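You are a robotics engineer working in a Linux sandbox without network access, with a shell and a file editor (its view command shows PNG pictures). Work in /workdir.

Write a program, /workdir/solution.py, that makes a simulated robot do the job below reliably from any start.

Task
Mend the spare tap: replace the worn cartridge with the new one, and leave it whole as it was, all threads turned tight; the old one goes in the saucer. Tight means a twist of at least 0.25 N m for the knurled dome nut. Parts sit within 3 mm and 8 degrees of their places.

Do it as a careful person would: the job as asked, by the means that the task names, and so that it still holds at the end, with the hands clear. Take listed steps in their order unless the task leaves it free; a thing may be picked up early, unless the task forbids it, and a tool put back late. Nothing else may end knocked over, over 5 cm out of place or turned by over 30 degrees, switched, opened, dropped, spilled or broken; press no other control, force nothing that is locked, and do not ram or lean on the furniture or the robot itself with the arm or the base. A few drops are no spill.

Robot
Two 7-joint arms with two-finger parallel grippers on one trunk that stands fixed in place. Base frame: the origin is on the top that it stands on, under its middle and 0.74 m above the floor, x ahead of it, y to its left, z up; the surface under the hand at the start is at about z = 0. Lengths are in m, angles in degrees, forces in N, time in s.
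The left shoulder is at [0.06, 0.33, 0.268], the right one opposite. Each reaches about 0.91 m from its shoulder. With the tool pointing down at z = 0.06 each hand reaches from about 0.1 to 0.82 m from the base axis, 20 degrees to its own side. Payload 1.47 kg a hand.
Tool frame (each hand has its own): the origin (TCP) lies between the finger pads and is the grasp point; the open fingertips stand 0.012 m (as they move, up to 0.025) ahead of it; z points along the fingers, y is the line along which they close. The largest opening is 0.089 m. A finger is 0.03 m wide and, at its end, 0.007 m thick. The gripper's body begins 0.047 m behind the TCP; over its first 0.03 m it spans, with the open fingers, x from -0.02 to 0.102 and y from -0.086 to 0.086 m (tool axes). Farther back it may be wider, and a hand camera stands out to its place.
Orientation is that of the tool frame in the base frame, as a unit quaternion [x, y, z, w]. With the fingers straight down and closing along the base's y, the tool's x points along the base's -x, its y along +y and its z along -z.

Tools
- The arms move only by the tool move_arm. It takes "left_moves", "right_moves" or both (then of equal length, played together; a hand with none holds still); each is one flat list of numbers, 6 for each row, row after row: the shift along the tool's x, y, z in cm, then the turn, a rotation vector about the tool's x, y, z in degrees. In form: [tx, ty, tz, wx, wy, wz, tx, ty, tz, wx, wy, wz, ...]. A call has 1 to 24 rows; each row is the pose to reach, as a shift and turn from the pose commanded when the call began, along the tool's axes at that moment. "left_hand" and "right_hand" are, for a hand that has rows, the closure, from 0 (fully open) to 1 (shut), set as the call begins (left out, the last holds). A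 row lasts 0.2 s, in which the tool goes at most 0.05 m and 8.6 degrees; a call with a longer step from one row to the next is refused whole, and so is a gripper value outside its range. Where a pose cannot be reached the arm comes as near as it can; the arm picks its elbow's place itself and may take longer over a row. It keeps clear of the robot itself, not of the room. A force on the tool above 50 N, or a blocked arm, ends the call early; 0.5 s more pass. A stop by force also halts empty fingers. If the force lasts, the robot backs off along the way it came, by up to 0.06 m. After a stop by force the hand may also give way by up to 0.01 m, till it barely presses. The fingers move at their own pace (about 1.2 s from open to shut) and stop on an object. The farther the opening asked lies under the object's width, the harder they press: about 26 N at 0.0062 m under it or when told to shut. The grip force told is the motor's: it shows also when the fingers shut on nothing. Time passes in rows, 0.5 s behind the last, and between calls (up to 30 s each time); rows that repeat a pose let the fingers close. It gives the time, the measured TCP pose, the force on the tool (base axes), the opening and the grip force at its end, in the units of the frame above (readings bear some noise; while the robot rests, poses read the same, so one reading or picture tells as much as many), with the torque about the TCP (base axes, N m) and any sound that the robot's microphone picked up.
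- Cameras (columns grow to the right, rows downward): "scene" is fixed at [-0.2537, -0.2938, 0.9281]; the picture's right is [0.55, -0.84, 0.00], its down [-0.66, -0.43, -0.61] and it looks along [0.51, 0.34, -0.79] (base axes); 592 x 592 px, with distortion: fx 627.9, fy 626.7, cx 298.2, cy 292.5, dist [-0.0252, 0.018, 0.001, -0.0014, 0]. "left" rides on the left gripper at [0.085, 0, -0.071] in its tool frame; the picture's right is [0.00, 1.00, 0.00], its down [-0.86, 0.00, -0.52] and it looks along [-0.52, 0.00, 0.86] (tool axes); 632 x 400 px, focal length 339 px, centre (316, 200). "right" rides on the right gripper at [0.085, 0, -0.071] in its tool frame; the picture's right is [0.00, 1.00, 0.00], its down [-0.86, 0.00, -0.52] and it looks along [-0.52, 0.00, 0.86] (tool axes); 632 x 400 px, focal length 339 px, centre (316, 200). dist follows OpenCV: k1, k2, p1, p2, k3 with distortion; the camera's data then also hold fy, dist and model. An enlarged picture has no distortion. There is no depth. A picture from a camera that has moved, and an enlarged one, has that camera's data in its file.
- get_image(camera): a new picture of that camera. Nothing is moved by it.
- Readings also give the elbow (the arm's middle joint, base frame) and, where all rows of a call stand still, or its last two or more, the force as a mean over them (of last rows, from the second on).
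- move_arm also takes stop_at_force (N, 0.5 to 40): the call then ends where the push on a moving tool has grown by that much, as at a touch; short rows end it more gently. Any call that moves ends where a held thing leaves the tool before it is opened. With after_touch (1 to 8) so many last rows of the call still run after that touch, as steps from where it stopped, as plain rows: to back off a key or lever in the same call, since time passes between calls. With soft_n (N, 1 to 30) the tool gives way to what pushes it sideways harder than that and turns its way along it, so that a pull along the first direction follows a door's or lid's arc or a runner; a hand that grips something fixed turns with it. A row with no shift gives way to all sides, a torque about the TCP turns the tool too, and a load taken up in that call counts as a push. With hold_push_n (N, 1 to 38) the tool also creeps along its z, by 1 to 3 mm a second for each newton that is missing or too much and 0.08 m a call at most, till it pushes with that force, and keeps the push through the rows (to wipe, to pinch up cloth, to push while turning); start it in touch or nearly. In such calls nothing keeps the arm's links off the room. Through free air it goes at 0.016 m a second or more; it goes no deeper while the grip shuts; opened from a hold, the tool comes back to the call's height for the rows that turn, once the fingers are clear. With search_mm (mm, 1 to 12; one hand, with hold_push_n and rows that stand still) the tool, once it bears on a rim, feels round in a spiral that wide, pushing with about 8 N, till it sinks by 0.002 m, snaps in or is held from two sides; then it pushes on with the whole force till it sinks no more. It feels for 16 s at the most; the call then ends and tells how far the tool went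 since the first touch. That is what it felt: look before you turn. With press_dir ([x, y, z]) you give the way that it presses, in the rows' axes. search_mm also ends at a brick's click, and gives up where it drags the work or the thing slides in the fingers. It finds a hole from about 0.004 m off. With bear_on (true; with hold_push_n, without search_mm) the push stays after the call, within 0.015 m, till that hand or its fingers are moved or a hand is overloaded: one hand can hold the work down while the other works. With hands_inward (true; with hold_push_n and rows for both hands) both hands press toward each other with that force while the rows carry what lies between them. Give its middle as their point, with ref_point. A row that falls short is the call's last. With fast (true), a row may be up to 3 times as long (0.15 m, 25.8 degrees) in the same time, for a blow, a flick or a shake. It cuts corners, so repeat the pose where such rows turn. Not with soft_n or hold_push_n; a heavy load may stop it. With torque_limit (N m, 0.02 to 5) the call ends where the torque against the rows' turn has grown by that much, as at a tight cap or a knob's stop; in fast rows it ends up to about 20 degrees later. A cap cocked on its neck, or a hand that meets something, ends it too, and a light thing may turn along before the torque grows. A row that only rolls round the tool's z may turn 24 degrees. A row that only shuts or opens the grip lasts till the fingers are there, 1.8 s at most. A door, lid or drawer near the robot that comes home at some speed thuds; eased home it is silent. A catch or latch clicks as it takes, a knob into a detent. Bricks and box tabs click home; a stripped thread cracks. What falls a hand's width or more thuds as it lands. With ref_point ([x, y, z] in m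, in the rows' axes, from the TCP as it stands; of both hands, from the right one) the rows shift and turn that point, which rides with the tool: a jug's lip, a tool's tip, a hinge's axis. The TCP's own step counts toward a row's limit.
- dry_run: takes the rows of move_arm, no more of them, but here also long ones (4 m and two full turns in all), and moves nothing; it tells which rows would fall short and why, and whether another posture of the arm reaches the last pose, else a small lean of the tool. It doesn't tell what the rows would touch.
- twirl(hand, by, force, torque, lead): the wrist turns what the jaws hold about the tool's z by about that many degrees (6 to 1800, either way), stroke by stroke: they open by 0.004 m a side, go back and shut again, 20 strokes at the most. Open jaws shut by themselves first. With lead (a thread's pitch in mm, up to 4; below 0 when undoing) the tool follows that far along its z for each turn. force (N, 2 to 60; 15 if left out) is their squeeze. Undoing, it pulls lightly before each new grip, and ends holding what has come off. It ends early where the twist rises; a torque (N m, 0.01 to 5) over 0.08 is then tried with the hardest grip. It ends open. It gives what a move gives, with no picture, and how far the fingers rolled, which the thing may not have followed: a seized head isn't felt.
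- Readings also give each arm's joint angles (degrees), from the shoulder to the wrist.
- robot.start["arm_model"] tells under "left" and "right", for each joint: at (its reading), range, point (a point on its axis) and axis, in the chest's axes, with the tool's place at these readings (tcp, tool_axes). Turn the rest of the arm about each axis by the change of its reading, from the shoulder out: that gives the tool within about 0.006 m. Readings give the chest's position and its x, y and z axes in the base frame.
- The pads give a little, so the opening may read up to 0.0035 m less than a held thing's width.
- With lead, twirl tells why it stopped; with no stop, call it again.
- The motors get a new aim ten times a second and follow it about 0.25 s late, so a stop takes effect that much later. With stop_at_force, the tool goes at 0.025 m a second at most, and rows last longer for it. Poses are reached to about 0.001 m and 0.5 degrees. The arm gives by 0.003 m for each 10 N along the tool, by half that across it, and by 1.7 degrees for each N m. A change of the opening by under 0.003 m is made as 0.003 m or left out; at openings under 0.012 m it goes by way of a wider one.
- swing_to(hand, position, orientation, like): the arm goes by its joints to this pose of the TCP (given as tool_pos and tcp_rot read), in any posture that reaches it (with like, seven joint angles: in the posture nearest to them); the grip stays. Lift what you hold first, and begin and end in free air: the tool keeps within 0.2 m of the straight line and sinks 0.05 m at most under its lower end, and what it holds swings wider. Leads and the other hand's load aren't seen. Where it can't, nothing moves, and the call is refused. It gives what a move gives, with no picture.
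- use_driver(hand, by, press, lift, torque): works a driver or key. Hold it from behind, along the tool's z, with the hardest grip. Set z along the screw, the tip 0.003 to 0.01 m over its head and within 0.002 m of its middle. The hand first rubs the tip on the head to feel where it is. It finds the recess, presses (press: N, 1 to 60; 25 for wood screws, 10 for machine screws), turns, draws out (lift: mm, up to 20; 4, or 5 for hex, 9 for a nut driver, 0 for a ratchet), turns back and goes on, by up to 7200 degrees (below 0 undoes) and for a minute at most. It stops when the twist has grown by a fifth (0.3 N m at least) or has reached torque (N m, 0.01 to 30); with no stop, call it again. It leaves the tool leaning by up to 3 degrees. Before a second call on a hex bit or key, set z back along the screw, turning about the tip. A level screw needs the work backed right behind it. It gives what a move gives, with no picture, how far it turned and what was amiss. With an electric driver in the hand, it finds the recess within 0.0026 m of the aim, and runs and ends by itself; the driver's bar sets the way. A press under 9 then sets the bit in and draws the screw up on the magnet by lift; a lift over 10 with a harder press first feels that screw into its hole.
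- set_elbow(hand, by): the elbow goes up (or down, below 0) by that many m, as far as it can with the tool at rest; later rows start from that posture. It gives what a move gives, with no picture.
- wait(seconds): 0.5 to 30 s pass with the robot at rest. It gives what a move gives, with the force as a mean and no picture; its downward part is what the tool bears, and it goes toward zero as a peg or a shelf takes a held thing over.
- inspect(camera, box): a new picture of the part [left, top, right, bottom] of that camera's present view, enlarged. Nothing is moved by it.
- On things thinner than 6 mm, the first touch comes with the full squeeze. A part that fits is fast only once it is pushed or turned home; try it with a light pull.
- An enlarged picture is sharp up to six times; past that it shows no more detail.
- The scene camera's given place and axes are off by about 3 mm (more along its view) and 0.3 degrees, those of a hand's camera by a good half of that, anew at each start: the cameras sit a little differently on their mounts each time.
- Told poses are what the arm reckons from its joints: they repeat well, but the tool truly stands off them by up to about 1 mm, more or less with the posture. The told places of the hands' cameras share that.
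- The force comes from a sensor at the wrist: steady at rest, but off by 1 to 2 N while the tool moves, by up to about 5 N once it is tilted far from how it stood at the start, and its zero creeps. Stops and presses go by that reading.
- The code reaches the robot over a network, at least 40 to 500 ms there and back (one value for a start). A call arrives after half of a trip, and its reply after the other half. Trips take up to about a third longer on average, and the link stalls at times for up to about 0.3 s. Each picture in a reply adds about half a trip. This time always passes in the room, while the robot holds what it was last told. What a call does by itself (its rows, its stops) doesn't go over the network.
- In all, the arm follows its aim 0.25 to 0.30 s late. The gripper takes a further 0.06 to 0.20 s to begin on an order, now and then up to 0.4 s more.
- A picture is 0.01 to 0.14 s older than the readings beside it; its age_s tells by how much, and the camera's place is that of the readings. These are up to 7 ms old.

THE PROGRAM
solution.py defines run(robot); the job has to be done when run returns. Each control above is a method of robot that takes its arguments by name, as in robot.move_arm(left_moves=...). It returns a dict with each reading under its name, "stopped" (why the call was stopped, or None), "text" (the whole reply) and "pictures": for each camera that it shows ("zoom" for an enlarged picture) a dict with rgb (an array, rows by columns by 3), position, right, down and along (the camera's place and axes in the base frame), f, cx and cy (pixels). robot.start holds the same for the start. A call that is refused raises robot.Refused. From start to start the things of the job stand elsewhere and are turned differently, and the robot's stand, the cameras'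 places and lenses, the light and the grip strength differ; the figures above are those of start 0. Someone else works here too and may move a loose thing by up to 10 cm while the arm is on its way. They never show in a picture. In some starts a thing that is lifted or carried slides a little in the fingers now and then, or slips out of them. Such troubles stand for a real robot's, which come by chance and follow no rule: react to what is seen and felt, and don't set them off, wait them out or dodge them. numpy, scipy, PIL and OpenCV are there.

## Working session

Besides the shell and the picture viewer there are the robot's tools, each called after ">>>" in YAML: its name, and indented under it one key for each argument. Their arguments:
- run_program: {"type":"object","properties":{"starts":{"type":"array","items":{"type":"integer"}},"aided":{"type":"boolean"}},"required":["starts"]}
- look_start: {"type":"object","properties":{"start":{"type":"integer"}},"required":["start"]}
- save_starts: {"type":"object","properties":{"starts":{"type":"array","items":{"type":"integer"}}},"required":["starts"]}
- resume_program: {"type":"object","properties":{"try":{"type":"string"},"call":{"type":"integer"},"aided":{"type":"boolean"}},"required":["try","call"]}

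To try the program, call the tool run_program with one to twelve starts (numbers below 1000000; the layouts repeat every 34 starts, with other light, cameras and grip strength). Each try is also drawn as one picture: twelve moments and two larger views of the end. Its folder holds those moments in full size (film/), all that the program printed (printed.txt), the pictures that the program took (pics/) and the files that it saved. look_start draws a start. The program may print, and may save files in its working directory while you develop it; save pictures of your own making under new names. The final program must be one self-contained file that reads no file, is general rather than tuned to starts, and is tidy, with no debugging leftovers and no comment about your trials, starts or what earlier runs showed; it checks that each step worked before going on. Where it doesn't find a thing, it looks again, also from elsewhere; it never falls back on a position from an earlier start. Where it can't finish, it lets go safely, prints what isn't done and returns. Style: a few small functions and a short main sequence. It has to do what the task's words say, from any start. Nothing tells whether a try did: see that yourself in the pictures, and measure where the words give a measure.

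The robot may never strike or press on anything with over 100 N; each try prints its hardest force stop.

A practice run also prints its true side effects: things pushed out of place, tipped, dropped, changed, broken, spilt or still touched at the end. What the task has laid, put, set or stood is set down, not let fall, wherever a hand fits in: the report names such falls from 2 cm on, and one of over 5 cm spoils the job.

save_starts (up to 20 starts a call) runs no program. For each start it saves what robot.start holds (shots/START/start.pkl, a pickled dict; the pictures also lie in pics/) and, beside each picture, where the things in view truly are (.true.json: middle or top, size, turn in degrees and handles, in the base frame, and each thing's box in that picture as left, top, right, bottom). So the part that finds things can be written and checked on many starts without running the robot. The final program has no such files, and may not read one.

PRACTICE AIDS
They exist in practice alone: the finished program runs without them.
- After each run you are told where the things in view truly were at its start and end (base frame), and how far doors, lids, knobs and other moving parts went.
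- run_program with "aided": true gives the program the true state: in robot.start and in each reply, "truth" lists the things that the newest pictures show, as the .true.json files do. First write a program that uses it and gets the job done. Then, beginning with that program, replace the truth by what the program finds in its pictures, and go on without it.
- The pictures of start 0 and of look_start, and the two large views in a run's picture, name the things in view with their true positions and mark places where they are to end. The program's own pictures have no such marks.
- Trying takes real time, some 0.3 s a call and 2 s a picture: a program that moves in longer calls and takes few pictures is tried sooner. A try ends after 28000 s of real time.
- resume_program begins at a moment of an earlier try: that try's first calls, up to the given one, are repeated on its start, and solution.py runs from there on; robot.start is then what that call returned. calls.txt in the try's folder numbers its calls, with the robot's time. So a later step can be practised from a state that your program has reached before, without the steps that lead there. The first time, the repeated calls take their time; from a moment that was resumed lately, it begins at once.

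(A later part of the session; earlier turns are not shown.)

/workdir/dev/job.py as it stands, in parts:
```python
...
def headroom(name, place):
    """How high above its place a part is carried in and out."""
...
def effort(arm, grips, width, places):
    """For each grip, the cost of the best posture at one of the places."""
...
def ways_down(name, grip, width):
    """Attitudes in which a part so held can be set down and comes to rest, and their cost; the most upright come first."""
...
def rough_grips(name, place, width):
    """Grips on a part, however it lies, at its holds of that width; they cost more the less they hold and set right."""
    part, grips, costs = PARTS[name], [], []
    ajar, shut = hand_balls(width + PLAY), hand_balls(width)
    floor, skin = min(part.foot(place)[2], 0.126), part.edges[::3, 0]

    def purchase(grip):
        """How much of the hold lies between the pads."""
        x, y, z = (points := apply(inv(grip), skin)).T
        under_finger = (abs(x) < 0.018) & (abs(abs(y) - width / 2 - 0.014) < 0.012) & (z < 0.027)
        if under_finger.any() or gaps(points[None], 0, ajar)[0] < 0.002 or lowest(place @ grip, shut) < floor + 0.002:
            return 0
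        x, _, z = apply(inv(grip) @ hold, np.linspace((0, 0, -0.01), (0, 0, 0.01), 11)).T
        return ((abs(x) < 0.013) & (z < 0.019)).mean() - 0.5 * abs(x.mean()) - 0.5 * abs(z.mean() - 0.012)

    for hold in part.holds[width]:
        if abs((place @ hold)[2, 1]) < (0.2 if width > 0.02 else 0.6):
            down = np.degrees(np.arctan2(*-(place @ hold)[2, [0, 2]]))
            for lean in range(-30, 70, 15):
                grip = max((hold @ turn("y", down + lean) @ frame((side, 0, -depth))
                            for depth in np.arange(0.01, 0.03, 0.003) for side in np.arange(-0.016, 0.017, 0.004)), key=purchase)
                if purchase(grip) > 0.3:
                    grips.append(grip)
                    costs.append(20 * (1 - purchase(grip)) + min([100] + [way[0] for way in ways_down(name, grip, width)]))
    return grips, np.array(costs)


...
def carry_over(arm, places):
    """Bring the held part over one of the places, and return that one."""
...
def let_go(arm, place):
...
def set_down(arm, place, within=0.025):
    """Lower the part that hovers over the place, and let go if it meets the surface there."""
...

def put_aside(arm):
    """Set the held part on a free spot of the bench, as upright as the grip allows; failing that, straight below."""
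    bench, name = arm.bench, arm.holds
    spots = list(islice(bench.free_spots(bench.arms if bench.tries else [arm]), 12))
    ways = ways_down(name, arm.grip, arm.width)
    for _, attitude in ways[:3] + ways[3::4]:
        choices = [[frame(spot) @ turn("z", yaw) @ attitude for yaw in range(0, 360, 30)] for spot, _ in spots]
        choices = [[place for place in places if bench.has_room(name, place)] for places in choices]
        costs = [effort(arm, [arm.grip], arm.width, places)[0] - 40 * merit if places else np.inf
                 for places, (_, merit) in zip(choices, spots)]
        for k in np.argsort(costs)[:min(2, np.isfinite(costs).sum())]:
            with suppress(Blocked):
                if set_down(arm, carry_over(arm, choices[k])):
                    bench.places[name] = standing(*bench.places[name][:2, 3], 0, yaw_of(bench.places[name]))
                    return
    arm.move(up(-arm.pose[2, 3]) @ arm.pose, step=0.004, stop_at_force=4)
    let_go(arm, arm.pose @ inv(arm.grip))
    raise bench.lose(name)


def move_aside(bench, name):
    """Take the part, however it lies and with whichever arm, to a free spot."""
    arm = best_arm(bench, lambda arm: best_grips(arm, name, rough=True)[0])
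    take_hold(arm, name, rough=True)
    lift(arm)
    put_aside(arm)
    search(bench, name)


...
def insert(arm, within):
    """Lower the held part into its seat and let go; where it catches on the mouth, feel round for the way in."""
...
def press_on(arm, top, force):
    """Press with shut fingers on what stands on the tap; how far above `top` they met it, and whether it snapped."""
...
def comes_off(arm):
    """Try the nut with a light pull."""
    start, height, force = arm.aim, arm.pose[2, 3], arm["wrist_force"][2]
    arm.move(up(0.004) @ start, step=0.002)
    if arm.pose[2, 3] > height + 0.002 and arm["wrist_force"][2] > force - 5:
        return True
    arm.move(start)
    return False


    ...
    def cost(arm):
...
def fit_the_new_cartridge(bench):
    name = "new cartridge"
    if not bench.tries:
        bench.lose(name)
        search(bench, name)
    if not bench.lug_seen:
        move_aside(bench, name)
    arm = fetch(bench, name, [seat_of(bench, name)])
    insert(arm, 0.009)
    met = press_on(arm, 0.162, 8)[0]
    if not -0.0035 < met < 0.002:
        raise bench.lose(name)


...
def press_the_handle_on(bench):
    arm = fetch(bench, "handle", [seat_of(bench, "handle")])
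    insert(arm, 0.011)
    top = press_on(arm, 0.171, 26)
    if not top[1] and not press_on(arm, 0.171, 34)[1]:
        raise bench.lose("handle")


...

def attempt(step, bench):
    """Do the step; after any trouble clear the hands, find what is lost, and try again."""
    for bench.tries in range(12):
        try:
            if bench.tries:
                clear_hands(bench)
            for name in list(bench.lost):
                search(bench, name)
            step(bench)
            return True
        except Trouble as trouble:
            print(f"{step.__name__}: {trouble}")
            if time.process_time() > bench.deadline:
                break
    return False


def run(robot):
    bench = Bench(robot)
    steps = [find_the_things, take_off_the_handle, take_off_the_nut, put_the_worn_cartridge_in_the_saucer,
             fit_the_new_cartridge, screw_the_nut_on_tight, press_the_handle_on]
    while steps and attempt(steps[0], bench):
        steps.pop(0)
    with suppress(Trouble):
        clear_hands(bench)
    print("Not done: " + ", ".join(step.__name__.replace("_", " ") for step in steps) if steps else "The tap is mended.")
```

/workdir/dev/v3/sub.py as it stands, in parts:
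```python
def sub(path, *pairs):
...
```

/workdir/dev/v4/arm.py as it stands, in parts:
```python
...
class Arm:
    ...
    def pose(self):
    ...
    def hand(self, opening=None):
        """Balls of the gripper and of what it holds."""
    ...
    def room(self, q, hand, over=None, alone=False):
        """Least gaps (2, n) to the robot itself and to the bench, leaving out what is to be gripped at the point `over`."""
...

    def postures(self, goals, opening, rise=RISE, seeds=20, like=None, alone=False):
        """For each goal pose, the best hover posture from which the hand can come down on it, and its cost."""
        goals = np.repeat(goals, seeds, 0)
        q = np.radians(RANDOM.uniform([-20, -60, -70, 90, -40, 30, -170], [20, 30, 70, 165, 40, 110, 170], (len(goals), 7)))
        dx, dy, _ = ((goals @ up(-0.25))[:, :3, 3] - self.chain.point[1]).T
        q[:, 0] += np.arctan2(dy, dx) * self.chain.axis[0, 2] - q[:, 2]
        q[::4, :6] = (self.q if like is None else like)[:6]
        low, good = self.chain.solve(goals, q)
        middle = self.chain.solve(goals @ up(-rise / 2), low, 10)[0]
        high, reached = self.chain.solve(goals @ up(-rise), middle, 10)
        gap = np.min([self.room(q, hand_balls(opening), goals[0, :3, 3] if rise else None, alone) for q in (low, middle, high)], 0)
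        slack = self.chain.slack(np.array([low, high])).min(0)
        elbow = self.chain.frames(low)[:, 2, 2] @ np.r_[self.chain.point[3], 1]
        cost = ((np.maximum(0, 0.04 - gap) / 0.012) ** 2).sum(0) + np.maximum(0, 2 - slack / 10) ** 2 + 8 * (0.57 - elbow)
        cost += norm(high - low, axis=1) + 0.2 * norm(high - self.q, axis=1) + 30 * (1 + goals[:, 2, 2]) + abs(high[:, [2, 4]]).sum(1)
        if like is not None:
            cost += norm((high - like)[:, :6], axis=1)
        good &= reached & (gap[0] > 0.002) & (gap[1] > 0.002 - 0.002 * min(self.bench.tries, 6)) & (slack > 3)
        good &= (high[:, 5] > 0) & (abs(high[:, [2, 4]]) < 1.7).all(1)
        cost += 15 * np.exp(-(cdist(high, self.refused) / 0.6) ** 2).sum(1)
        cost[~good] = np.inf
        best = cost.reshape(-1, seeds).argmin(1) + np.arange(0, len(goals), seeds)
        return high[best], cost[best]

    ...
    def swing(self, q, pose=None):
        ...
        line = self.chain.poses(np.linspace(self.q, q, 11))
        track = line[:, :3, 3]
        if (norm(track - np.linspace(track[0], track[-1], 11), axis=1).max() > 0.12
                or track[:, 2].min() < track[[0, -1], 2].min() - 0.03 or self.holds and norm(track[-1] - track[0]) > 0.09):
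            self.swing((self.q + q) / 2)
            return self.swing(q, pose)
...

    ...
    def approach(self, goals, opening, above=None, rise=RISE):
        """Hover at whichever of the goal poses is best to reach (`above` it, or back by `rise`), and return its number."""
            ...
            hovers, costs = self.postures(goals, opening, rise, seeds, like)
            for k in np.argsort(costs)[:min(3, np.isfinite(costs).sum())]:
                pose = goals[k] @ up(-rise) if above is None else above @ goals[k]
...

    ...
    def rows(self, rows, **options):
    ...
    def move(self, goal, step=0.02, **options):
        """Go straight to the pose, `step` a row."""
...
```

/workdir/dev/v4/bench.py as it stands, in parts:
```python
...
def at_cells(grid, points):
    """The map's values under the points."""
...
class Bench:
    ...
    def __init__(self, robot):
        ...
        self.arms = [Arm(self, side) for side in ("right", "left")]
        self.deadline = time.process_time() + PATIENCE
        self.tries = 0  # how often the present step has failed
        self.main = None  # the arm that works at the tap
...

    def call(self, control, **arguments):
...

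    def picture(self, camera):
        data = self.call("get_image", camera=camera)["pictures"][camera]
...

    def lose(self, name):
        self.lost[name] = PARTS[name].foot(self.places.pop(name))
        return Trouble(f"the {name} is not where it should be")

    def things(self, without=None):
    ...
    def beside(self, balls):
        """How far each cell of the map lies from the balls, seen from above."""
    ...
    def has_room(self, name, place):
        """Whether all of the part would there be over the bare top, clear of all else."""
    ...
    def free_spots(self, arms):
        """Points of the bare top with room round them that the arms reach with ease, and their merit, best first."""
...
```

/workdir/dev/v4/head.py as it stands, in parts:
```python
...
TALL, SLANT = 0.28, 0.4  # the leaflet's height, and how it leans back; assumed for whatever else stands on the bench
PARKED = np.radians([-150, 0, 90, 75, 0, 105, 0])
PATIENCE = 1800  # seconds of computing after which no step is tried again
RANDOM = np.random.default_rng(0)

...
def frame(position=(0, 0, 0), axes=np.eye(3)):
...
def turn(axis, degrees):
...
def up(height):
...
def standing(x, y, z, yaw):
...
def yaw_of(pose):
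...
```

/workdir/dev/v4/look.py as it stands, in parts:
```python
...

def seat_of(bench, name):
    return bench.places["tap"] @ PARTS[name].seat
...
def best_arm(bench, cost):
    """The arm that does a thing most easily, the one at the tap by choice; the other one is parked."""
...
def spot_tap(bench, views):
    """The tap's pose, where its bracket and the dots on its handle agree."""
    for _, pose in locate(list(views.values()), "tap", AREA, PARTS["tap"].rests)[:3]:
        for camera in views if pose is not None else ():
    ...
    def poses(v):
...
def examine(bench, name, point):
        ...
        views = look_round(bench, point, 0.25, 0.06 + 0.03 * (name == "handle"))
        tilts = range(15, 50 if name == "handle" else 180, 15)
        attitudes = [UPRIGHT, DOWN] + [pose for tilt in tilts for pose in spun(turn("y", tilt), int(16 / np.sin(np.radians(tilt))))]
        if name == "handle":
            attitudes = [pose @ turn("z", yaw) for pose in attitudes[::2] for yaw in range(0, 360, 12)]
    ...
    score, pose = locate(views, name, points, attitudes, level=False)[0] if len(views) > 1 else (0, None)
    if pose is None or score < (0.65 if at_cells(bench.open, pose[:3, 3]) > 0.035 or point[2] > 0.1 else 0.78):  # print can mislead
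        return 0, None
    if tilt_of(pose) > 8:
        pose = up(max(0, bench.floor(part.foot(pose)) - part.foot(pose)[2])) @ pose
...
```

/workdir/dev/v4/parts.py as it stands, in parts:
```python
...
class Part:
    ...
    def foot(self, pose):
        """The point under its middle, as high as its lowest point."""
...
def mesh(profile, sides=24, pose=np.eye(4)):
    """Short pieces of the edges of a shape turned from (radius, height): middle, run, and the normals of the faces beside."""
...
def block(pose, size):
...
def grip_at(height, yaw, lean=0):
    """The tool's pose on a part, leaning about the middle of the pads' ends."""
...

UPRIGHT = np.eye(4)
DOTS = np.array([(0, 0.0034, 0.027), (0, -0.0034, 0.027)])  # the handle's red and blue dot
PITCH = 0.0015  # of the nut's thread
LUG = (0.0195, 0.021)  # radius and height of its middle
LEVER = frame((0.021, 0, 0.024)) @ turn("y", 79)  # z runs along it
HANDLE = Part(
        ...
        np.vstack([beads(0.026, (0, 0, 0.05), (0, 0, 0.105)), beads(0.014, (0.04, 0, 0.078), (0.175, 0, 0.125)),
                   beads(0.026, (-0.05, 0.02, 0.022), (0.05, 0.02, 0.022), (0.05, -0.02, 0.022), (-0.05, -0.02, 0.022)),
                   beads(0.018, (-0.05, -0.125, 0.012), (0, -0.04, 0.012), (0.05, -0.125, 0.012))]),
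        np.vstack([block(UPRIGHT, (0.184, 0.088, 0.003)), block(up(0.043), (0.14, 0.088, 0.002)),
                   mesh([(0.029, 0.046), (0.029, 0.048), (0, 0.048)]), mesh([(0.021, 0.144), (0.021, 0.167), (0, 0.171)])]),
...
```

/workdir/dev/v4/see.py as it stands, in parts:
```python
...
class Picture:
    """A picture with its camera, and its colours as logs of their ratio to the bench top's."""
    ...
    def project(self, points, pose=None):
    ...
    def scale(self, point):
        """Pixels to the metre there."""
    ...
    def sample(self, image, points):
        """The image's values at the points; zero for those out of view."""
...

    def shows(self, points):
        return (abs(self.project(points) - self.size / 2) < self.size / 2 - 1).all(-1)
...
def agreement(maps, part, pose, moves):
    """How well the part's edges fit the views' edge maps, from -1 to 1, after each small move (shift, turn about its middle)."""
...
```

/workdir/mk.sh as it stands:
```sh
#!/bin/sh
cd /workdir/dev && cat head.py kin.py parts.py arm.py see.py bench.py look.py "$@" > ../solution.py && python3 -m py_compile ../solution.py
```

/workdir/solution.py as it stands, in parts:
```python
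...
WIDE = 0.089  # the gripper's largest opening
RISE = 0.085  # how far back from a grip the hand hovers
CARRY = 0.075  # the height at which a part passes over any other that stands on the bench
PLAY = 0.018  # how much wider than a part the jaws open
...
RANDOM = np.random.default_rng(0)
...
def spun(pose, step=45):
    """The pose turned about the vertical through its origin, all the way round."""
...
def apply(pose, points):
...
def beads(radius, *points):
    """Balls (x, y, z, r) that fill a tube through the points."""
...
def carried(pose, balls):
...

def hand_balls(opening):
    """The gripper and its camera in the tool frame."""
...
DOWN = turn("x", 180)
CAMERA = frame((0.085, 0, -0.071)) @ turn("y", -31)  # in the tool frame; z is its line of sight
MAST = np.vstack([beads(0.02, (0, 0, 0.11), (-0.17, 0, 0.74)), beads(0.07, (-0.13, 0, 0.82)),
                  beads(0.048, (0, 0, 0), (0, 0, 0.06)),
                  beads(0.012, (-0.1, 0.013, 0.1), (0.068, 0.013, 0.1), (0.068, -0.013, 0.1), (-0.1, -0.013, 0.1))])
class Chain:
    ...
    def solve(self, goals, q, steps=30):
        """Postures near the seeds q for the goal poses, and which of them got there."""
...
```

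```bash
cd /workdir/dev && python3 - <<'E'
from sub import sub
s=open('head.py').read()
s='''"""Mend the spare tap.

Handle, nut and worn cartridge come off in turn; the worn cartridge goes into the saucer; the new one goes in with
its lug in the slot; the nut is screwed down tight and the handle pressed home. Every part is found by matching a
model of its edges to the pictures, and every step is checked by grip, touch, sound or sight. A part that slips
or has been moved is looked for, stood up and taken again. The main sequence is `run`, at the end.
"""
'''+s
open('head.py','w').write(s)
sub('head.py',("PATIENCE = 1800  # seconds of computing after which no step is tried again\n",
"TIGHT = 0.36  # the twist to which the nut is turned: 0.25 N m and a margin for the sensor's error\nPATIENCE = 3600  # seconds of moving and computing after which no step is tried again\n"),
("PARKED = np.radians([-150, 0, 90, 75, 0, 105, 0])\n","PARKED = np.radians([-150, 0, 90, 75, 0, 105, 0])  # the posture of an arm that keeps out of the way\n"),
("def hand_balls(opening):","""def cheapest(costs, count):
    \"\"\"The indices of so many of the least finite costs.\"\"\"
    return np.argsort(costs)[:min(count, np.isfinite(costs).sum())]


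def hand_balls(opening):"""))
sub('arm.py',("np.argsort(costs)[:min(3, np.isfinite(costs).sum())]","cheapest(costs, 3)"))
sub('bench.py',("        self.deadline = time.process_time() + PATIENCE\n","        self.began = time.process_time()\n"),
("    def picture(self, camera):","""    def out_of_time(self):
        return self.state["time_s"] + time.process_time() - self.began > PATIENCE

    def picture(self, camera):"""))
sub('parts.py',("PITCH = 0.0015  # of the nut's thread\n","PITCH = 0.0015  # of the nut's thread\nSTEM_TOP, HUB_TOP = 0.162, 0.171  # the heights of the cartridge and the handle when they are home\n"))
sub('look.py',("""    if pose is None or score < (0.65 if at_cells(bench.open, pose[:3, 3]) > 0.035 or point[2] > 0.1 else 0.78):  # print can mislead
        return 0, None
""","""    by_leaflet = pose is not None and at_cells(bench.open, pose[:3, 3]) < 0.035  # its drawings look much like the parts
    if score < (0.78 if by_leaflet else 0.65):
        return 0, None
"""))
s=open('job.py').read()
a=s.index('def put_aside(arm):'); b=s.index('def move_aside(')
s=s[:a]+'''def places_aside(arm):
    """Sets of places on free spots for the held part: the more upright and the easier to reach, the sooner."""
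    bench, name = arm.bench, arm.holds
    spots = list(islice(bench.free_spots(bench.arms if bench.tries else [arm]), 12))
    ways = ways_down(name, arm.grip, arm.width)
    for _, attitude in ways[:3] + ways[3::4]:
        choices = [[frame(spot) @ turn("z", yaw) @ attitude for yaw in range(0, 360, 30)] for spot, _ in spots]
        choices = [[place for place in places if bench.has_room(name, place)] for places in choices]
        costs = [effort(arm, [arm.grip], arm.width, places)[0] - 40 * merit if places else np.inf
                 for places, (_, merit) in zip(choices, spots)]
        yield from (choices[k] for k in cheapest(costs, 2))


def put_aside(arm):
    """Set the held part on a free spot of the bench, as upright as the grip allows; failing that, straight below."""
    bench, name = arm.bench, arm.holds
    for places in places_aside(arm):
        with suppress(Blocked):
            if set_down(arm, carry_over(arm, places)):
                break
    else:
        arm.move(up(-arm.pose[2, 3]) @ arm.pose, step=0.004, stop_at_force=4)
        let_go(arm, arm.pose @ inv(arm.grip))
        raise bench.lose(name)
    bench.places[name] = standing(*bench.places[name][:2, 3], 0, yaw_of(bench.places[name]))
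    if arm.rough:
        bench.lose(name)


'''+s[b:]
open('job.py','w').write(s)
sub('job.py',("""    start, height, force = arm.aim, arm.pose[2, 3], arm["wrist_force"][2]
""","""    start, height = arm.aim, arm.pose[2, 3]
"""),(""" + 0.002 and arm["wrist_force"][2] > force - 5:""",""" + 0.002:"""),
("""    met = press_on(arm, 0.162, 8)[0]
""","""    met, _ = press_on(arm, STEM_TOP, 8)
"""),
("""    top = press_on(arm, 0.171, 26)
    if not top[1] and not press_on(arm, 0.171, 34)[1]:
""","""    if not any(press_on(arm, HUB_TOP, force)[1] for force in (26, 34)):
"""),
("""> 0.36:""","""> TIGHT:"""),
("""        except Trouble as trouble:
            print(f"{step.__name__}: {trouble}")
            if time.process_time() > bench.deadline:
""","""        except (Trouble, ValueError) as trouble:
            print(f"Trying to {title(step)}: {trouble}.")
            if bench.out_of_time():
"""),
("def attempt(step, bench):","""def title(step):
    return step.__name__.replace("_", " ")


def attempt(step, bench):"""),
("""    print("Not done: " + ", ".join(step.__name__.replace("_", " ") for step in steps) if steps else "The tap is mended.")""",
"""    print(f"Not done: {', '.join(map(title, steps))}." if steps else "The tap is mended.")"""))
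E
cd /workdir && ./mk.sh job.py && python3 -m pyflakes solution.py; awk 'length>130 {print FILENAME": "FNR": "length}' solution.py; wc solution.py; grep -n time_s dev/fake.py
```

```text
!!! NOT APPLIED /workdir/dev/head.py 0 def hand_balls(opening):
solution.py: 239: 158
solution.py: 265: 135
solution.py: 327: 131
solution.py: 331: 134
solution.py: 369: 131
solution.py: 603: 132
solution.py: 889: 132
solution.py: 934: 132
 1419  8726 69215 solution.py
14:    def rep(s,**k): return {**s.st,'text':'ok','stopped':None,'pictures':{},'time_s':s.t,**k}
python3.13: No module named pyflakes
```

```bash
cd /workdir/dev && cat >> head.py <<'E'
def cheapest(costs, count):
    """The indices of so many of the least finite costs."""
    return np.argsort(costs)[:min(count, np.isfinite(costs).sum())]


E
tail -14 head.py; cd .. && ./mk.sh job.py && awk 'length>120 {print FNR": "$0}' solution.py
```

```text
    return np.asarray(points) @ pose[:3, :3].T + pose[:3, 3]


def step_between(start, end):
    """Shift (m) and rotation vector (degrees) from one pose to the other, in the first one's axes."""
    step = inv(start) @ end
    return step[:3, 3], Rot.from_matrix(step[:3, :3]).as_rotvec(degrees=True)


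def cheapest(costs, count):
    """The indices of so many of the least finite costs."""
    return np.argsort(costs)[:min(count, np.isfinite(costs).sum())]


215:     """Short pieces of the edges of a shape turned from (radius, height): middle, run, and the normals of the faces beside."""
244:     np.vstack([mesh([(0.0055, 0), (0.021, 0), (0.021, 0.021), (0.0195, 0.0235), (0, 0.027)]), block(LEVER, (0.0065, 0.0155, 0.07)) * [[1], [0.5], [1], [1]]]),
248:     {0.042: spun(up(0.0105), 30), 0.0155: [LEVER @ up(along) @ turn("z", yaw) for along in (0.022, 0.055) for yaw in (0, 180)],
252:     np.vstack([mesh([(0, 0), (0.0172, 0), (0.0172, 0.0395), (0, 0.0395)]), mesh([(0.012, 0.04), (0.012, 0.046), (0, 0.046)], 16),
263:                    mesh([(0.029, 0.046), (0.029, 0.048), (0, 0.048)]), mesh([(0.021, 0.144), (0.021, 0.167), (0, 0.171)])]),
270:         beads(0.026, (0, 0, 0.012)), mesh([(0.022, 0), (0.0255, 0), (0.0255, 0.022), (0.024, 0.0265), (0.02, 0.029), (0.0125, 0.029)]),
287:         self.holds, self.grip, self.width = None, None, None  # the part in the jaws, the tool's pose on it, its width there
314:         """Least gaps (2, n) to the robot itself and to the bench, leaving out what is to be gripped at the point `over`."""
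325:         q = np.radians(RANDOM.uniform([-20, -60, -70, 90, -40, 30, -170], [20, 30, 70, 165, 40, 110, 170], (len(goals), 7)))
332:         gap = np.min([self.room(q, hand_balls(opening), goals[0, :3, 3] if rise else None, alone) for q in (low, middle, high)], 0)
335:         cost = ((np.maximum(0, 0.04 - gap) / 0.012) ** 2).sum(0) + np.maximum(0, 2 - slack / 10) ** 2 + 8 * (0.57 - elbow)
336:         cost += norm(high - low, axis=1) + 0.2 * norm(high - self.q, axis=1) + 30 * (1 + goals[:, 2, 2]) + abs(high[:, [2, 4]]).sum(1)
347:         """Postures on a clear way through the air to the goal posture: a roomy one, low with a part, if there is any."""
357:         above = [self.chain.solve(up(rise) @ self.chain.poses(ends), ends, 15)[0] for rise in (0.05, 0.1, 0.16, 0.24, 0.32)]
374:             return np.vstack([self.room(q, hand), (rows[:, :3] @ hand[:, :3].T + rows[:, 3:] - hand[:, 3]).min(1) + 0.035 - CARRY])
409:                 or track[:, 2].min() < track[[0, -1], 2].min() - 0.03 or self.holds and norm(track[-1] - track[0]) > 0.09):
427:         """Hover at whichever of the goal poses is best to reach (`above` it, or back by `rise`), and return its number."""
441:         return "short" not in self.bench.call("dry_run", **{f"{self.side}_moves": np.r_[100 * shift, spin].tolist()})["text"]
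467:         return self.rows([[0, 0, 100 * sink * k / count, 0, 0, degrees * k / count] for k in range(1, count + 1)], **options)
474:         return q + np.multiply.outer(np.radians(degrees), np.eye(7)[6]) * np.sign(self.chain.axis[6] @ self.chain.tool[:3, 2])
480:         gap = self.room(q, np.vstack([carried(up(-rise), hand_balls(opening)) for rise in (0, 0.035, 0.07)]), self.pose[:3, 3])
481:         barred = (gap < np.minimum([[0.008], [0.015]], gap[:, turns == 0] - 0.002)).any(0) | (abs(q[:, 6]) > np.radians(165))
511:         self.masks.update(pale=~np.any(list(self.masks.values()), 0), warm=warm, wood=warm & (abs(red + 0.5 * blue) < 0.065))
541:         """For each pixel a vector: its length (up to 1) tells how clearly an edge runs there, half its angle which way."""
555:     """How well the part's edges fit the views' edge maps, from -1 to 1, after each small move (shift, turn about its middle)."""
560:         run = (view.project(points + edges[:, 1] @ pose[:3, :3].T) - view.project(points)) @ (1, 1j) / view.scale(middle)
563:         terms = np.vstack([[points - view.pose[:3, 3]], axes, np.cross(axes, points - middle)]) @ view.pose[:3, :3] @ view.lens.T
587:     return agreement(maps, part, pose, np.zeros((1, 6)))[0] / part.clarity * min(1, 2.5 * right.sum() / (len(right) + 1))
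591:     """Ratings and poses, best first, of the part set on one of the points in one of the attitudes; `level` keeps its tilt."""
594:     coloured = [view.sample(ndimage.distance_transform_edt(~view.masks[part.colour]) < reach * view.scale(points.mean(0)),
608:         if len(picks) < 8 and all(pose[:3, 2] @ other[:3, 2] < 0.85 or norm(pose[:3, 3] - other[:3, 3]) > 0.015 for other in picks):
721:         return Picture(self.call("inspect", camera=camera, box=box)["pictures"]["zoom"], self.mounts[camera], wood=view.wood)
737:         known = self.beside(np.vstack([self.things(), MAST[MAST[:, 2] < 0.12]] + [arm.chain.column for arm in self.arms])) < 0.04
752:         return "saucer" in self.places and norm((points - self.places["saucer"][:3, 3])[..., :2], axis=-1) < 0.06 + margin
833:             if handle is not None and norm(handle[:2, 3] - pose[:2, 3]) < 0.02 and abs(handle[:3, 0] @ pose[:3, 0]) > 0.94:
850:     for x, y in np.array([(0.2, 0.18), (0.27, 0.42), (0.12, 0.12)]) + RANDOM.uniform(0, 0.1 * bool(bench.tries), (3, 2)):
854:                 arm.approach([standing(x, y if arm.side == "left" else -y, 0.52, 180) @ DOWN @ inv(CAMERA)], 0.015, rise=0)
869:     """Look at the handle's dots with the wrist rolled several ways: this tells how the camera sits, and where the tap is."""
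894:         off = [(view.project(apply(place, DOTS), view.told @ mount) - pixels) / view.scale(place[:3, 3]) for view, pixels in sights]
905:     arm = best_arm(bench, lambda arm: sum(min(arm.postures(goals, WIDE, 0, 6, alone=True)[1].min(), 25) for goals in sides))
939:         attitudes = [UPRIGHT, DOWN] + [pose for tilt in tilts for pose in spun(turn("y", tilt), int(16 / np.sin(np.radians(tilt))))]
965:     """Find a lost part: take a clear sight of it at once, a doubtful one only when a few more places show none better."""
1009:     """Attitudes in which a part so held can be set down and comes to rest, and their cost; the most upright come first."""
1040:                             for depth in np.arange(0.01, 0.03, 0.003) for side in np.arange(-0.016, 0.017, 0.004)), key=purchase)
1043:                     costs.append(20 * (1 - purchase(grip)) + min([100] + [way[0] for way in ways_down(name, grip, width)]))
1048:     """The least cost of gripping the part and having it at one of the targets, and the width and the grips that go with it."""
1119:         return places[arm.approach([place @ arm.grip for place in places], arm.width + PLAY, up(headroom(arm.holds, places[0])))]
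1298:         return 2 * nut + min(new, 15) + min(effort(arm, CARTRIDGE.grips, 0.01, spun(bench.places["saucer"], 90)).min(), 6)
```

```bash
cd /workdir && cp solution.py /tmp/before.py && cd dev && python3 - <<'E'
from sub import sub
s=open('parts.py').read()
a=s.index('UPRIGHT = np.eye(4)')
s=s[:a]+'''def on_lever(yaws):
    """Holds on the handle's lever, near the hub and near its end."""
    return [LEVER @ up(along) @ turn("z", yaw) for along in (0.022, 0.055) for yaw in yaws]


UPRIGHT = np.eye(4)
DOTS = np.array([(0, 0.0034, 0.027), (0, -0.0034, 0.027)])  # the handle's red and blue dot
PITCH = 0.0015  # of the nut's thread
STEM_TOP, HUB_TOP = 0.162, 0.171  # the heights of the cartridge and the handle when they are home
LUG = (0.0195, 0.021)  # radius and height of its middle
LEVER = frame((0.021, 0, 0.024)) @ turn("y", 79)  # z runs along it
TAP = Part(
    balls=np.vstack([beads(0.026, (0, 0, 0.05), (0, 0, 0.105)), beads(0.014, (0.04, 0, 0.078), (0.175, 0, 0.125)),
                     beads(0.026, (-0.05, 0.02, 0.022), (0.05, 0.02, 0.022), (0.05, -0.02, 0.022), (-0.05, -0.02, 0.022)),
                     beads(0.018, (-0.05, -0.125, 0.012), (0, -0.04, 0.012), (0.05, -0.125, 0.012))]),
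    edges=np.vstack([block(UPRIGHT, (0.184, 0.088, 0.003)), block(up(0.043), (0.14, 0.088, 0.002)),
                     mesh([(0.029, 0.046), (0.029, 0.048), (0, 0.048)]),
                     mesh([(0.021, 0.144), (0.021, 0.167), (0, 0.171)])]),
    clarity=0.6, colour="teal", middle=0.045, rests=spun(UPRIGHT, 10)[:18])
SAUCER = Part(
    balls=np.array([(*apply(pose, (0.061, 0, 0.017)), 0.006) for pose in spun(UPRIGHT, 9)]),
    edges=mesh([(0.055, 0), (0.064, 0.023), (0.061, 0.023)], 48),
    clarity=0.75, colour="red", middle=0.01, rests=[UPRIGHT])
HANDLE = Part(
    balls=np.vstack([beads(0.022, (0, 0, 0.012)), beads(0.011, (0.025, 0, 0.025), (0.085, 0, 0.036))]),
    edges=np.vstack([mesh([(0.0055, 0), (0.021, 0), (0.021, 0.021), (0.0195, 0.0235), (0, 0.027)]),
                     block(LEVER, (0.0065, 0.0155, 0.07)) * [[1], [0.5], [1], [1]]]),
    clarity=0.68, colour="pale", middle=0.013,
    rests=[pose for rest in (UPRIGHT, turn("y", 9) @ turn("x", 100), turn("y", 9) @ turn("x", -100), DOWN @ turn("y", 9))
           for pose in spun(rest, 10)],
    seat=up(0.144), width=0.042, grips=[grip_at(0.024, yaw) for yaw in (0, 180)], draw=0.018,
    holds={0.042: spun(up(0.0105), 30), 0.0155: on_lever((0, 180)), 0.0065: on_lever((90, -90))}, topple=38)
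NUT = Part(
    balls=beads(0.026, (0, 0, 0.012)),
    edges=mesh([(0.022, 0), (0.0255, 0), (0.0255, 0.022), (0.024, 0.0265), (0.02, 0.029), (0.0125, 0.029)]),
    clarity=0.82, colour="dark", middle=0.014, rests=[UPRIGHT, DOWN, *spun(turn("y", 90), 15)],
    seat=up(0.114), width=0.051, grips=[grip_at(0.023, yaw) for yaw in range(0, 360, 45)], draw=0.048,
    holds={0.051: spun(up(0.011))}, topple=35)
CARTRIDGE = Part(
    balls=np.vstack([beads(0.019, (0, 0, 0.015), (0, 0, 0.03)), beads(0.008, (0, 0, 0.057))]),
    edges=np.vstack([mesh([(0, 0), (0.0172, 0), (0.0172, 0.0395), (0, 0.0395)]),
                     mesh([(0.012, 0.04), (0.012, 0.046), (0, 0.046)], 16),
                     mesh([(0.0058, 0.047), (0.0058, 0.065), (0, 0.065)], 10)]),
    clarity=0.68, colour="blue", middle=0.022, rests=[UPRIGHT, *spun(turn("y", 90), 12)],
    seat=standing(0, 0, 0.097, 90), width=0.010, draw=0.029,
    grips=[grip_at(0.073, yaw, lean) for lean in (0, 25, -25) for yaw in (0, 90, -90, 180)],
    holds={0.0355: spun(up(0.029)), 0.0105: spun(up(0.06), 90)}, topple=24)
PARTS = {"tap": TAP, "saucer": SAUCER, "handle": HANDLE, "nut": NUT, "new cartridge": CARTRIDGE,
         "worn cartridge": replace(CARTRIDGE, clarity=0.57, colour="pale")}


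'''
open('parts.py','w').write(s)
sub('parts.py',('''    """Short pieces of the edges of a shape turned from (radius, height): middle, run, and the normals of the faces beside."""''',
'''    """Short pieces of the edges of a shape turned from (radius, height): middle, run and the two faces' normals."""'''),
("""                     beads(0.026, (-0.05, 0.02, 0.022), (0.05, 0.02, 0.022), (0.05, -0.02, 0.022), (-0.05, -0.02, 0.022)),
""","""                     beads(0.026, *[(x, y, 0.022) for x, y in ((-0.05, 0.02), (0.05, 0.02), (0.05, -0.02), (-0.05, -0.02))]),
""".replace("""*[(x, y, 0.022) for x, y in ((-0.05, 0.02), (0.05, 0.02), (0.05, -0.02), (-0.05, -0.02))]),
""","""(-0.05, 0.02, 0.022), (0.05, 0.02, 0.022),
                           (0.05, -0.02, 0.022), (-0.05, -0.02, 0.022)),
""")),
("""    rests=[pose for rest in (UPRIGHT, turn("y", 9) @ turn("x", 100), turn("y", 9) @ turn("x", -100), DOWN @ turn("y", 9))
           for pose in spun(rest, 10)],
""","""    rests=[pose for rest in (UPRIGHT, *(turn("y", 9) @ turn("x", roll) for roll in (100, -100)), DOWN @ turn("y", 9))
           for pose in spun(rest, 10)],
"""))
sub('arm.py',("""        self.holds, self.grip, self.width = None, None, None  # the part in the jaws, the tool's pose on it, its width there
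""","""        self.holds = None  # the part in the jaws
        self.grip, self.width = None, None  # the tool's pose on it, and its width there
"""),
('''        """Least gaps (2, n) to the robot itself and to the bench, leaving out what is to be gripped at the point `over`."""''',
'''        """Least gaps (2, n) to the robot itself and to the bench, but for what is to be gripped at the point `over`."""'''.replace("at the point `over`","at `over`")),
("""    def postures(self, goals, opening, rise=RISE, seeds=20, like=None, alone=False):
        \"\"\"For each goal pose, the best hover posture from which the hand can come down on it, and its cost.\"\"\"
        goals = np.repeat(goals, seeds, 0)
        q = np.radians(RANDOM.uniform([-20, -60, -70, 90, -40, 30, -170], [20, 30, 70, 165, 40, 110, 170], (len(goals), 7)))
        dx, dy, _ = ((goals @ up(-0.25))[:, :3, 3] - self.chain.point[1]).T
        q[:, 0] += np.arctan2(dy, dx) * self.chain.axis[0, 2] - q[:, 2]
        q[::4, :6] = (self.q if like is None else like)[:6]
        low, good = self.chain.solve(goals, q)
""","""    def guesses(self, goals, like):
        \"\"\"A posture for each goal pose to solve from: random ones that face it, and some like the given one.\"\"\"
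        least, most = [-20, -60, -70, 90, -40, 30, -170], [20, 30, 70, 165, 40, 110, 170]
        q = np.radians(RANDOM.uniform(least, most, (len(goals), 7)))
        dx, dy, _ = ((goals @ up(-0.25))[:, :3, 3] - self.chain.point[1]).T
        q[:, 0] += np.arctan2(dy, dx) * self.chain.axis[0, 2] - q[:, 2]
        q[::4, :6] = like[:6]
        return q

    def postures(self, goals, opening, rise=RISE, seeds=20, like=None, alone=False):
        \"\"\"For each goal pose, the best hover posture from which the hand can come down on it, and its cost.\"\"\"
        goals = np.repeat(goals, seeds, 0)
        low, good = self.chain.solve(goals, self.guesses(goals, self.q if like is None else like))
"""),
("""        gap = np.min([self.room(q, hand_balls(opening), goals[0, :3, 3] if rise else None, alone) for q in (low, middle, high)], 0)
""","""        over = goals[0, :3, 3] if rise else None
        gap = np.min([self.room(q, hand_balls(opening), over, alone) for q in (low, middle, high)], 0)
"""),
("""        cost = ((np.maximum(0, 0.04 - gap) / 0.012) ** 2).sum(0) + np.maximum(0, 2 - slack / 10) ** 2 + 8 * (0.57 - elbow)
        cost += norm(high - low, axis=1) + 0.2 * norm(high - self.q, axis=1) + 30 * (1 + goals[:, 2, 2]) + abs(high[:, [2, 4]]).sum(1)
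""","""        cost = ((np.maximum(0, 0.04 - gap) / 0.012) ** 2).sum(0) + np.maximum(0, 2 - slack / 10) ** 2  # cramped
        cost += 8 * (0.57 - elbow) + 30 * (1 + goals[:, 2, 2]) + abs(high[:, [2, 4]]).sum(1)  # low, leaning or twisted
        cost += norm(high - low, axis=1) + 0.2 * norm(high - self.q, axis=1)  # far to go
        cost += 15 * np.exp(-(cdist(high, self.refused) / 0.6) ** 2).sum(1)
"""),
("""        cost += 15 * np.exp(-(cdist(high, self.refused) / 0.6) ** 2).sum(1)
        cost[~good]""","""        cost[~good]"""),
('''"""Postures on a clear way through the air to the goal posture: a roomy one, low with a part, if there is any."""''',
'''"""Postures on a clear way to the goal posture: by choice a roomy way, and a low one with a part in hand."""'''),
("""        above = [self.chain.solve(up(rise) @ self.chain.poses(ends), ends, 15)[0] for rise in (0.05, 0.1, 0.16, 0.24, 0.32)]
""","""        above = [self.chain.solve(up(rise) @ self.chain.poses(ends), ends, 15)[0]
                 for rise in (0.05, 0.1, 0.16, 0.24, 0.32)]
"""),
("""            return np.vstack([self.room(q, hand), (rows[:, :3] @ hand[:, :3].T + rows[:, 3:] - hand[:, 3]).min(1) + 0.035 - CARRY])
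""","""            height = (rows[:, :3] @ hand[:, :3].T + rows[:, 3:] - hand[:, 3]).min(1)
            return np.vstack([self.room(q, hand), height + 0.035 - CARRY])
"""),
("""        if (norm(track - np.linspace(track[0], track[-1], 11), axis=1).max() > 0.12
                or track[:, 2].min() < track[[0, -1], 2].min() - 0.03 or self.holds and norm(track[-1] - track[0]) > 0.09):
""","""        bulge = norm(track - np.linspace(track[0], track[-1], 11), axis=1).max()
        dip = track[[0, -1], 2].min() - track[:, 2].min()
        if bulge > 0.12 or dip > 0.03 or self.holds and norm(track[-1] - track[0]) > 0.09:
"""),
('''"""Hover at whichever of the goal poses is best to reach (`above` it, or back by `rise`), and return its number."""''',
'''"""Hover at the goal pose that is best to reach (`above` it, or back by `rise`), and return its number."""'''),
("""        return "short" not in self.bench.call("dry_run", **{f"{self.side}_moves": np.r_[100 * shift, spin].tolist()})["text"]
""","""        reply = self.bench.call("dry_run", **{f"{self.side}_moves": np.r_[100 * shift, spin].tolist()})
        return "short" not in reply["text"]
"""),
("""        return self.rows([[0, 0, 100 * sink * k / count, 0, 0, degrees * k / count] for k in range(1, count + 1)], **options)
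""","""        return self.rows(np.linspace(0, [0, 0, 100 * sink, 0, 0, degrees], count + 1)[1:], **options)
"""),
("""        return q + np.multiply.outer(np.radians(degrees), np.eye(7)[6]) * np.sign(self.chain.axis[6] @ self.chain.tool[:3, 2])
""","""        sense = np.sign(self.chain.axis[6] @ self.chain.tool[:3, 2])
        return q + sense * np.multiply.outer(np.radians(degrees), np.eye(7)[6])
"""),
("""        gap = self.room(q, np.vstack([carried(up(-rise), hand_balls(opening)) for rise in (0, 0.035, 0.07)]), self.pose[:3, 3])
        barred = (gap < np.minimum([[0.008], [0.015]], gap[:, turns == 0] - 0.002)).any(0) | (abs(q[:, 6]) > np.radians(165))
""","""        hand = np.vstack([carried(up(-rise), hand_balls(opening)) for rise in (0, 0.035, 0.07)])
        gap = self.room(q, hand, self.pose[:3, 3])
        barred = (gap < np.minimum([[0.008], [0.015]], gap[:, turns == 0] - 0.002)).any(0)
        barred |= abs(q[:, 6]) > np.radians(165)
"""))
sub('see.py',("""        self.masks.update(pale=~np.any(list(self.masks.values()), 0), warm=warm, wood=warm & (abs(red + 0.5 * blue) < 0.065))
""","""        self.masks["pale"] = ~np.any(list(self.masks.values()), 0)
        self.masks.update(warm=warm, wood=warm & (abs(red + 0.5 * blue) < 0.065))
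"""),
('''"""For each pixel a vector: its length (up to 1) tells how clearly an edge runs there, half its angle which way."""''',
'''"""For each pixel a vector: its length (up to 1) tells how clear an edge is there, half its angle its way."""'''),
('''"""How well the part's edges fit the views' edge maps, from -1 to 1, after each small move (shift, turn about its middle)."""''',
'''"""How well the part's edges fit the views' edge maps, from -1 to 1, after each small move (shift and turn)."""'''),
("""        run = (view.project(points + edges[:, 1] @ pose[:3, :3].T) - view.project(points)) @ (1, 1j) / view.scale(middle)
""","""        ahead = points + edges[:, 1] @ pose[:3, :3].T
        run = (view.project(ahead) - view.project(points)) @ (1, 1j) / view.scale(middle)
"""),
("""        terms = np.vstack([[points - view.pose[:3, 3]], axes, np.cross(axes, points - middle)]) @ view.pose[:3, :3] @ view.lens.T
""","""        terms = np.vstack([[points - view.pose[:3, 3]], axes, np.cross(axes, points - middle)])
        terms = terms @ view.pose[:3, :3] @ view.lens.T
"""),
("""    return agreement(maps, part, pose, np.zeros((1, 6)))[0] / part.clarity * min(1, 2.5 * right.sum() / (len(right) + 1))
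""","""    share = right.sum() / (len(right) + 1)
    return agreement(maps, part, pose, np.zeros((1, 6)))[0] / part.clarity * min(1, 2.5 * share)
"""),
('''"""Ratings and poses, best first, of the part set on one of the points in one of the attitudes; `level` keeps its tilt."""''',
'''"""Ratings and poses, best first, of the part set on the points in the attitudes; `level` keeps its tilt."""'''),
("""    coloured = [view.sample(ndimage.distance_transform_edt(~view.masks[part.colour]) < reach * view.scale(points.mean(0)),
                            points + (0, 0, part.middle)) for view in views]
    points = points[np.any(coloured, 0)]
""","""    points = points[np.any([view.near_colour(part.colour, points + (0, 0, part.middle), reach) for view in views], 0)]
"""),
("""    def shows(self, points):""","""    def near_colour(self, colour, points, reach):
        off = ndimage.distance_transform_edt(~self.masks[colour]) / self.scale(points.mean(0))
        return self.sample(off < reach, points)

    def shows(self, points):"""),
("""        if len(picks) < 8 and all(pose[:3, 2] @ other[:3, 2] < 0.85 or norm(pose[:3, 3] - other[:3, 3]) > 0.015 for other in picks):
""","""        unlike = (pose[:3, 2] @ other[:3, 2] < 0.85 or norm(pose[:3, 3] - other[:3, 3]) > 0.015 for other in picks)
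        if len(picks) < 8 and all(unlike):
"""))
sub('bench.py',("""        return Picture(self.call("inspect", camera=camera, box=box)["pictures"]["zoom"], self.mounts[camera], wood=view.wood)
""","""        data = self.call("inspect", camera=camera, box=box)["pictures"]["zoom"]
        return Picture(data, self.mounts[camera], wood=view.wood)
"""),
("""        known = self.beside(np.vstack([self.things(), MAST[MAST[:, 2] < 0.12]] + [arm.chain.column for arm in self.arms])) < 0.04
""","""        columns = [arm.chain.column for arm in self.arms]
        known = self.beside(np.vstack([self.things(), MAST[MAST[:, 2] < 0.12], *columns])) < 0.04
"""),
("""        return "saucer" in self.places and norm((points - self.places["saucer"][:3, 3])[..., :2], axis=-1) < 0.06 + margin
""","""        saucer = self.places.get("saucer")
        return saucer is not None and norm(points[..., :2] - saucer[:2, 3], axis=-1) < 0.06 + margin
"""),
("""    def lose(self, name):
""","""    def lose(self, name):
        \"\"\"Note that the part has to be looked for; returns the trouble that this makes for the present step.\"\"\"
"""))
sub('look.py',("""            if handle is not None and norm(handle[:2, 3] - pose[:2, 3]) < 0.02 and abs(handle[:3, 0] @ pose[:3, 0]) > 0.94:
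                return""","""            if handle is None:
                continue
            if norm(handle[:2, 3] - pose[:2, 3]) < 0.02 and abs(handle[:3, 0] @ pose[:3, 0]) > 0.94:
                return"""),
("""    for x, y in np.array([(0.2, 0.18), (0.27, 0.42), (0.12, 0.12)]) + RANDOM.uniform(0, 0.1 * bool(bench.tries), (3, 2)):
""","""    for x, y in LOOKOUTS + RANDOM.uniform(0, 0.1 * bool(bench.tries), LOOKOUTS.shape):
"""),
("""            with suppress(Trouble):
                arm.approach([standing(x, y if arm.side == "left" else -y, 0.52, 180) @ DOWN @ inv(CAMERA)], 0.015, rise=0)
""","""            eye = standing(x, y if arm.side == "left" else -y, 0.52, 180) @ DOWN
            with suppress(Trouble):
                arm.approach([eye @ inv(CAMERA)], 0.015, rise=0)
"""),
("""def seat_of(bench, name):""","""LOOKOUTS = np.array([(0.2, 0.18), (0.27, 0.42), (0.12, 0.12)])  # where the left camera surveys from; the right mirrors it


def seat_of(bench, name):""".replace("where the left camera surveys from; the right mirrors it","for the left camera; the right one mirrors them")),
('''"""Look at the handle's dots with the wrist rolled several ways: this tells how the camera sits, and where the tap is."""''',
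'''"""Look at the handle's dots with the wrist rolled several ways, to learn the camera's mount and the tap's pose."""'''),
("""        off = [(view.project(apply(place, DOTS), view.told @ mount) - pixels) / view.scale(place[:3, 3]) for view, pixels in sights]
""","""        off = [(view.project(apply(place, DOTS), view.told @ mount) - pixels) / view.scale(place[:3, 3])
               for view, pixels in sights]
"""),
("""    arm = best_arm(bench, lambda arm: sum(min(arm.postures(goals, WIDE, 0, 6, alone=True)[1].min(), 25) for goals in sides))
""","""    arm = best_arm(bench, lambda arm: sum(min(arm.postures(goals, WIDE, 0, 6, alone=True)[1].min(), 25)
                                          for goals in sides))
"""),
("""        tilts = range(15, 50 if name == "handle" else 180, 15)
        attitudes = [UPRIGHT, DOWN] + [pose for tilt in tilts for pose in spun(turn("y", tilt), int(16 / np.sin(np.radians(tilt))))]
""","""        attitudes = [UPRIGHT, DOWN]
        for tilt in range(15, 50 if name == "handle" else 180, 15):
            attitudes += spun(turn("y", tilt), int(16 / np.sin(np.radians(tilt))))
"""),
('''"""Find a lost part: take a clear sight of it at once, a doubtful one only when a few more places show none better."""''',
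'''"""Find a lost part: take a clear sight of it at once, a doubtful one only if more places show none better."""'''),
('PARTS["tap"].rests','TAP.rests'))
sub('job.py',('''"""Attitudes in which a part so held can be set down and comes to rest, and their cost; the most upright come first."""''',
'''"""Costs and attitudes in which a part so held can be set down and comes to rest, the most upright first."""'''),
("""                grip = max((hold @ turn("y", down + lean) @ frame((side, 0, -depth))
                            for depth in np.arange(0.01, 0.03, 0.003) for side in np.arange(-0.016, 0.017, 0.004)), key=purchase)
                if purchase(grip) > 0.3:
                    grips.append(grip)
                    costs.append(20 * (1 - purchase(grip)) + min([100] + [way[0] for way in ways_down(name, grip, width)]))
""","""                grip = max((hold @ turn("y", down + lean) @ shift for shift in shifts), key=purchase)
                if purchase(grip) > 0.3:
                    righting = min((cost for cost, _ in ways_down(name, grip, width)), default=100)
                    grips.append(grip)
                    costs.append(20 * (1 - purchase(grip)) + min(righting, 100))
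"""),
("""    floor, skin = min(part.foot(place)[2], 0.126), part.edges[::3, 0]
""","""    floor, skin = min(part.foot(place)[2], 0.126), part.edges[::3, 0]
    shifts = [frame((x, 0, -z)) for z in np.arange(0.01, 0.03, 0.003) for x in np.arange(-0.016, 0.017, 0.004)]
"""),
('''"""The least cost of gripping the part and having it at one of the targets, and the width and the grips that go with it."""''',
'''"""The least cost of gripping the part and having it at one of the targets, and the width and grips for that."""'''),
("""    try:
        return places[arm.approach([place @ arm.grip for place in places], arm.width + PLAY, up(headroom(arm.holds, places[0])))]
""","""    above = up(headroom(arm.holds, places[0]))
    try:
        return places[arm.approach([place @ arm.grip for place in places], arm.width + PLAY, above)]
"""),
("""        return 2 * nut + min(new, 15) + min(effort(arm, CARTRIDGE.grips, 0.01, spun(bench.places["saucer"], 90)).min(), 6)
""","""        saucer = effort(arm, CARTRIDGE.grips, CARTRIDGE.width, spun(bench.places["saucer"], 90)).min()
        return 2 * nut + min(new, 15) + min(saucer, 6)
"""))
E
cd .. && ./mk.sh job.py && awk 'length>120 {print FNR": "$0}' solution.py; cat > /tmp/eq.py <<'E'
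import sys; sys.path.insert(0,'/tmp'); sys.path.insert(0,'/workdir')
import before as A, solution as B, numpy as np, dataclasses
for n in A.PARTS:
    for f in dataclasses.fields(A.Part):
        a,b=getattr(A.PARTS[n],f.name),getattr(B.PARTS[n],f.name)
        ok = (a.keys()==b.keys() and all(np.allclose(a[k],b[k]) for k in a)) if isinstance(a,dict) else a==b if isinstance(a,(str,type(None))) else np.allclose(a,b)
        if not ok: print('DIFF',n,f.name)
print('ok')
E
python3 /tmp/eq.py; sed -n 1,60p solution.py
```

```text
ok
"""Mend the spare tap.

Handle, nut and worn cartridge come off in turn; the worn cartridge goes into the saucer; the new one goes in with
its lug in the slot; the nut is screwed down tight and the handle pressed home. Every part is found by matching a
model of its edges to the pictures, and every step is checked by grip, touch, sound or sight. A part that slips
or has been moved is looked for, stood up and taken again. The main sequence is `run`, at the end.
"""
import time
from contextlib import suppress
from dataclasses import dataclass, replace
from itertools import islice

import cv2
import numpy as np
from numpy.linalg import inv, norm
from scipy import ndimage
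from scipy.optimize import least_squares
from scipy.sparse.csgraph import dijkstra
from scipy.spatial.distance import cdist
from scipy.spatial.transform import Rotation as Rot

WIDE = 0.089  # the gripper's largest opening
RISE = 0.085  # how far back from a grip the hand hovers
CARRY = 0.075  # the height at which a part passes over any other that stands on the bench
PLAY = 0.018  # how much wider than a part the jaws open
TALL, SLANT = 0.28, 0.4  # the leaflet's height, and how it leans back; assumed for whatever else stands on the bench
PARKED = np.radians([-150, 0, 90, 75, 0, 105, 0])  # the posture of an arm that keeps out of the way
TIGHT = 0.36  # the twist to which the nut is turned: 0.25 N m and a margin for the sensor's error
PATIENCE = 3600  # seconds of moving and computing after which no step is tried again
RANDOM = np.random.default_rng(0)


class Trouble(Exception):
    """A step did not work out."""


class Blocked(Trouble):
    """An arm has no way to where it should go."""


# ---------------------------------------------------------------- geometry

def frame(position=(0, 0, 0), axes=np.eye(3)):
    pose = np.eye(4)
    pose[:3, :3], pose[:3, 3] = axes, position
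    return pose


def turn(axis, degrees):
    return frame(axes=Rot.from_euler(axis, degrees, degrees=True).as_matrix())


def up(height):
    return frame((0, 0, height))


def standing(x, y, z, yaw):
    return frame((x, y, z)) @ turn("z", yaw)
```

```bash
cd /workdir && ./mk.sh job.py aid.py
```

```text
(no output)
```

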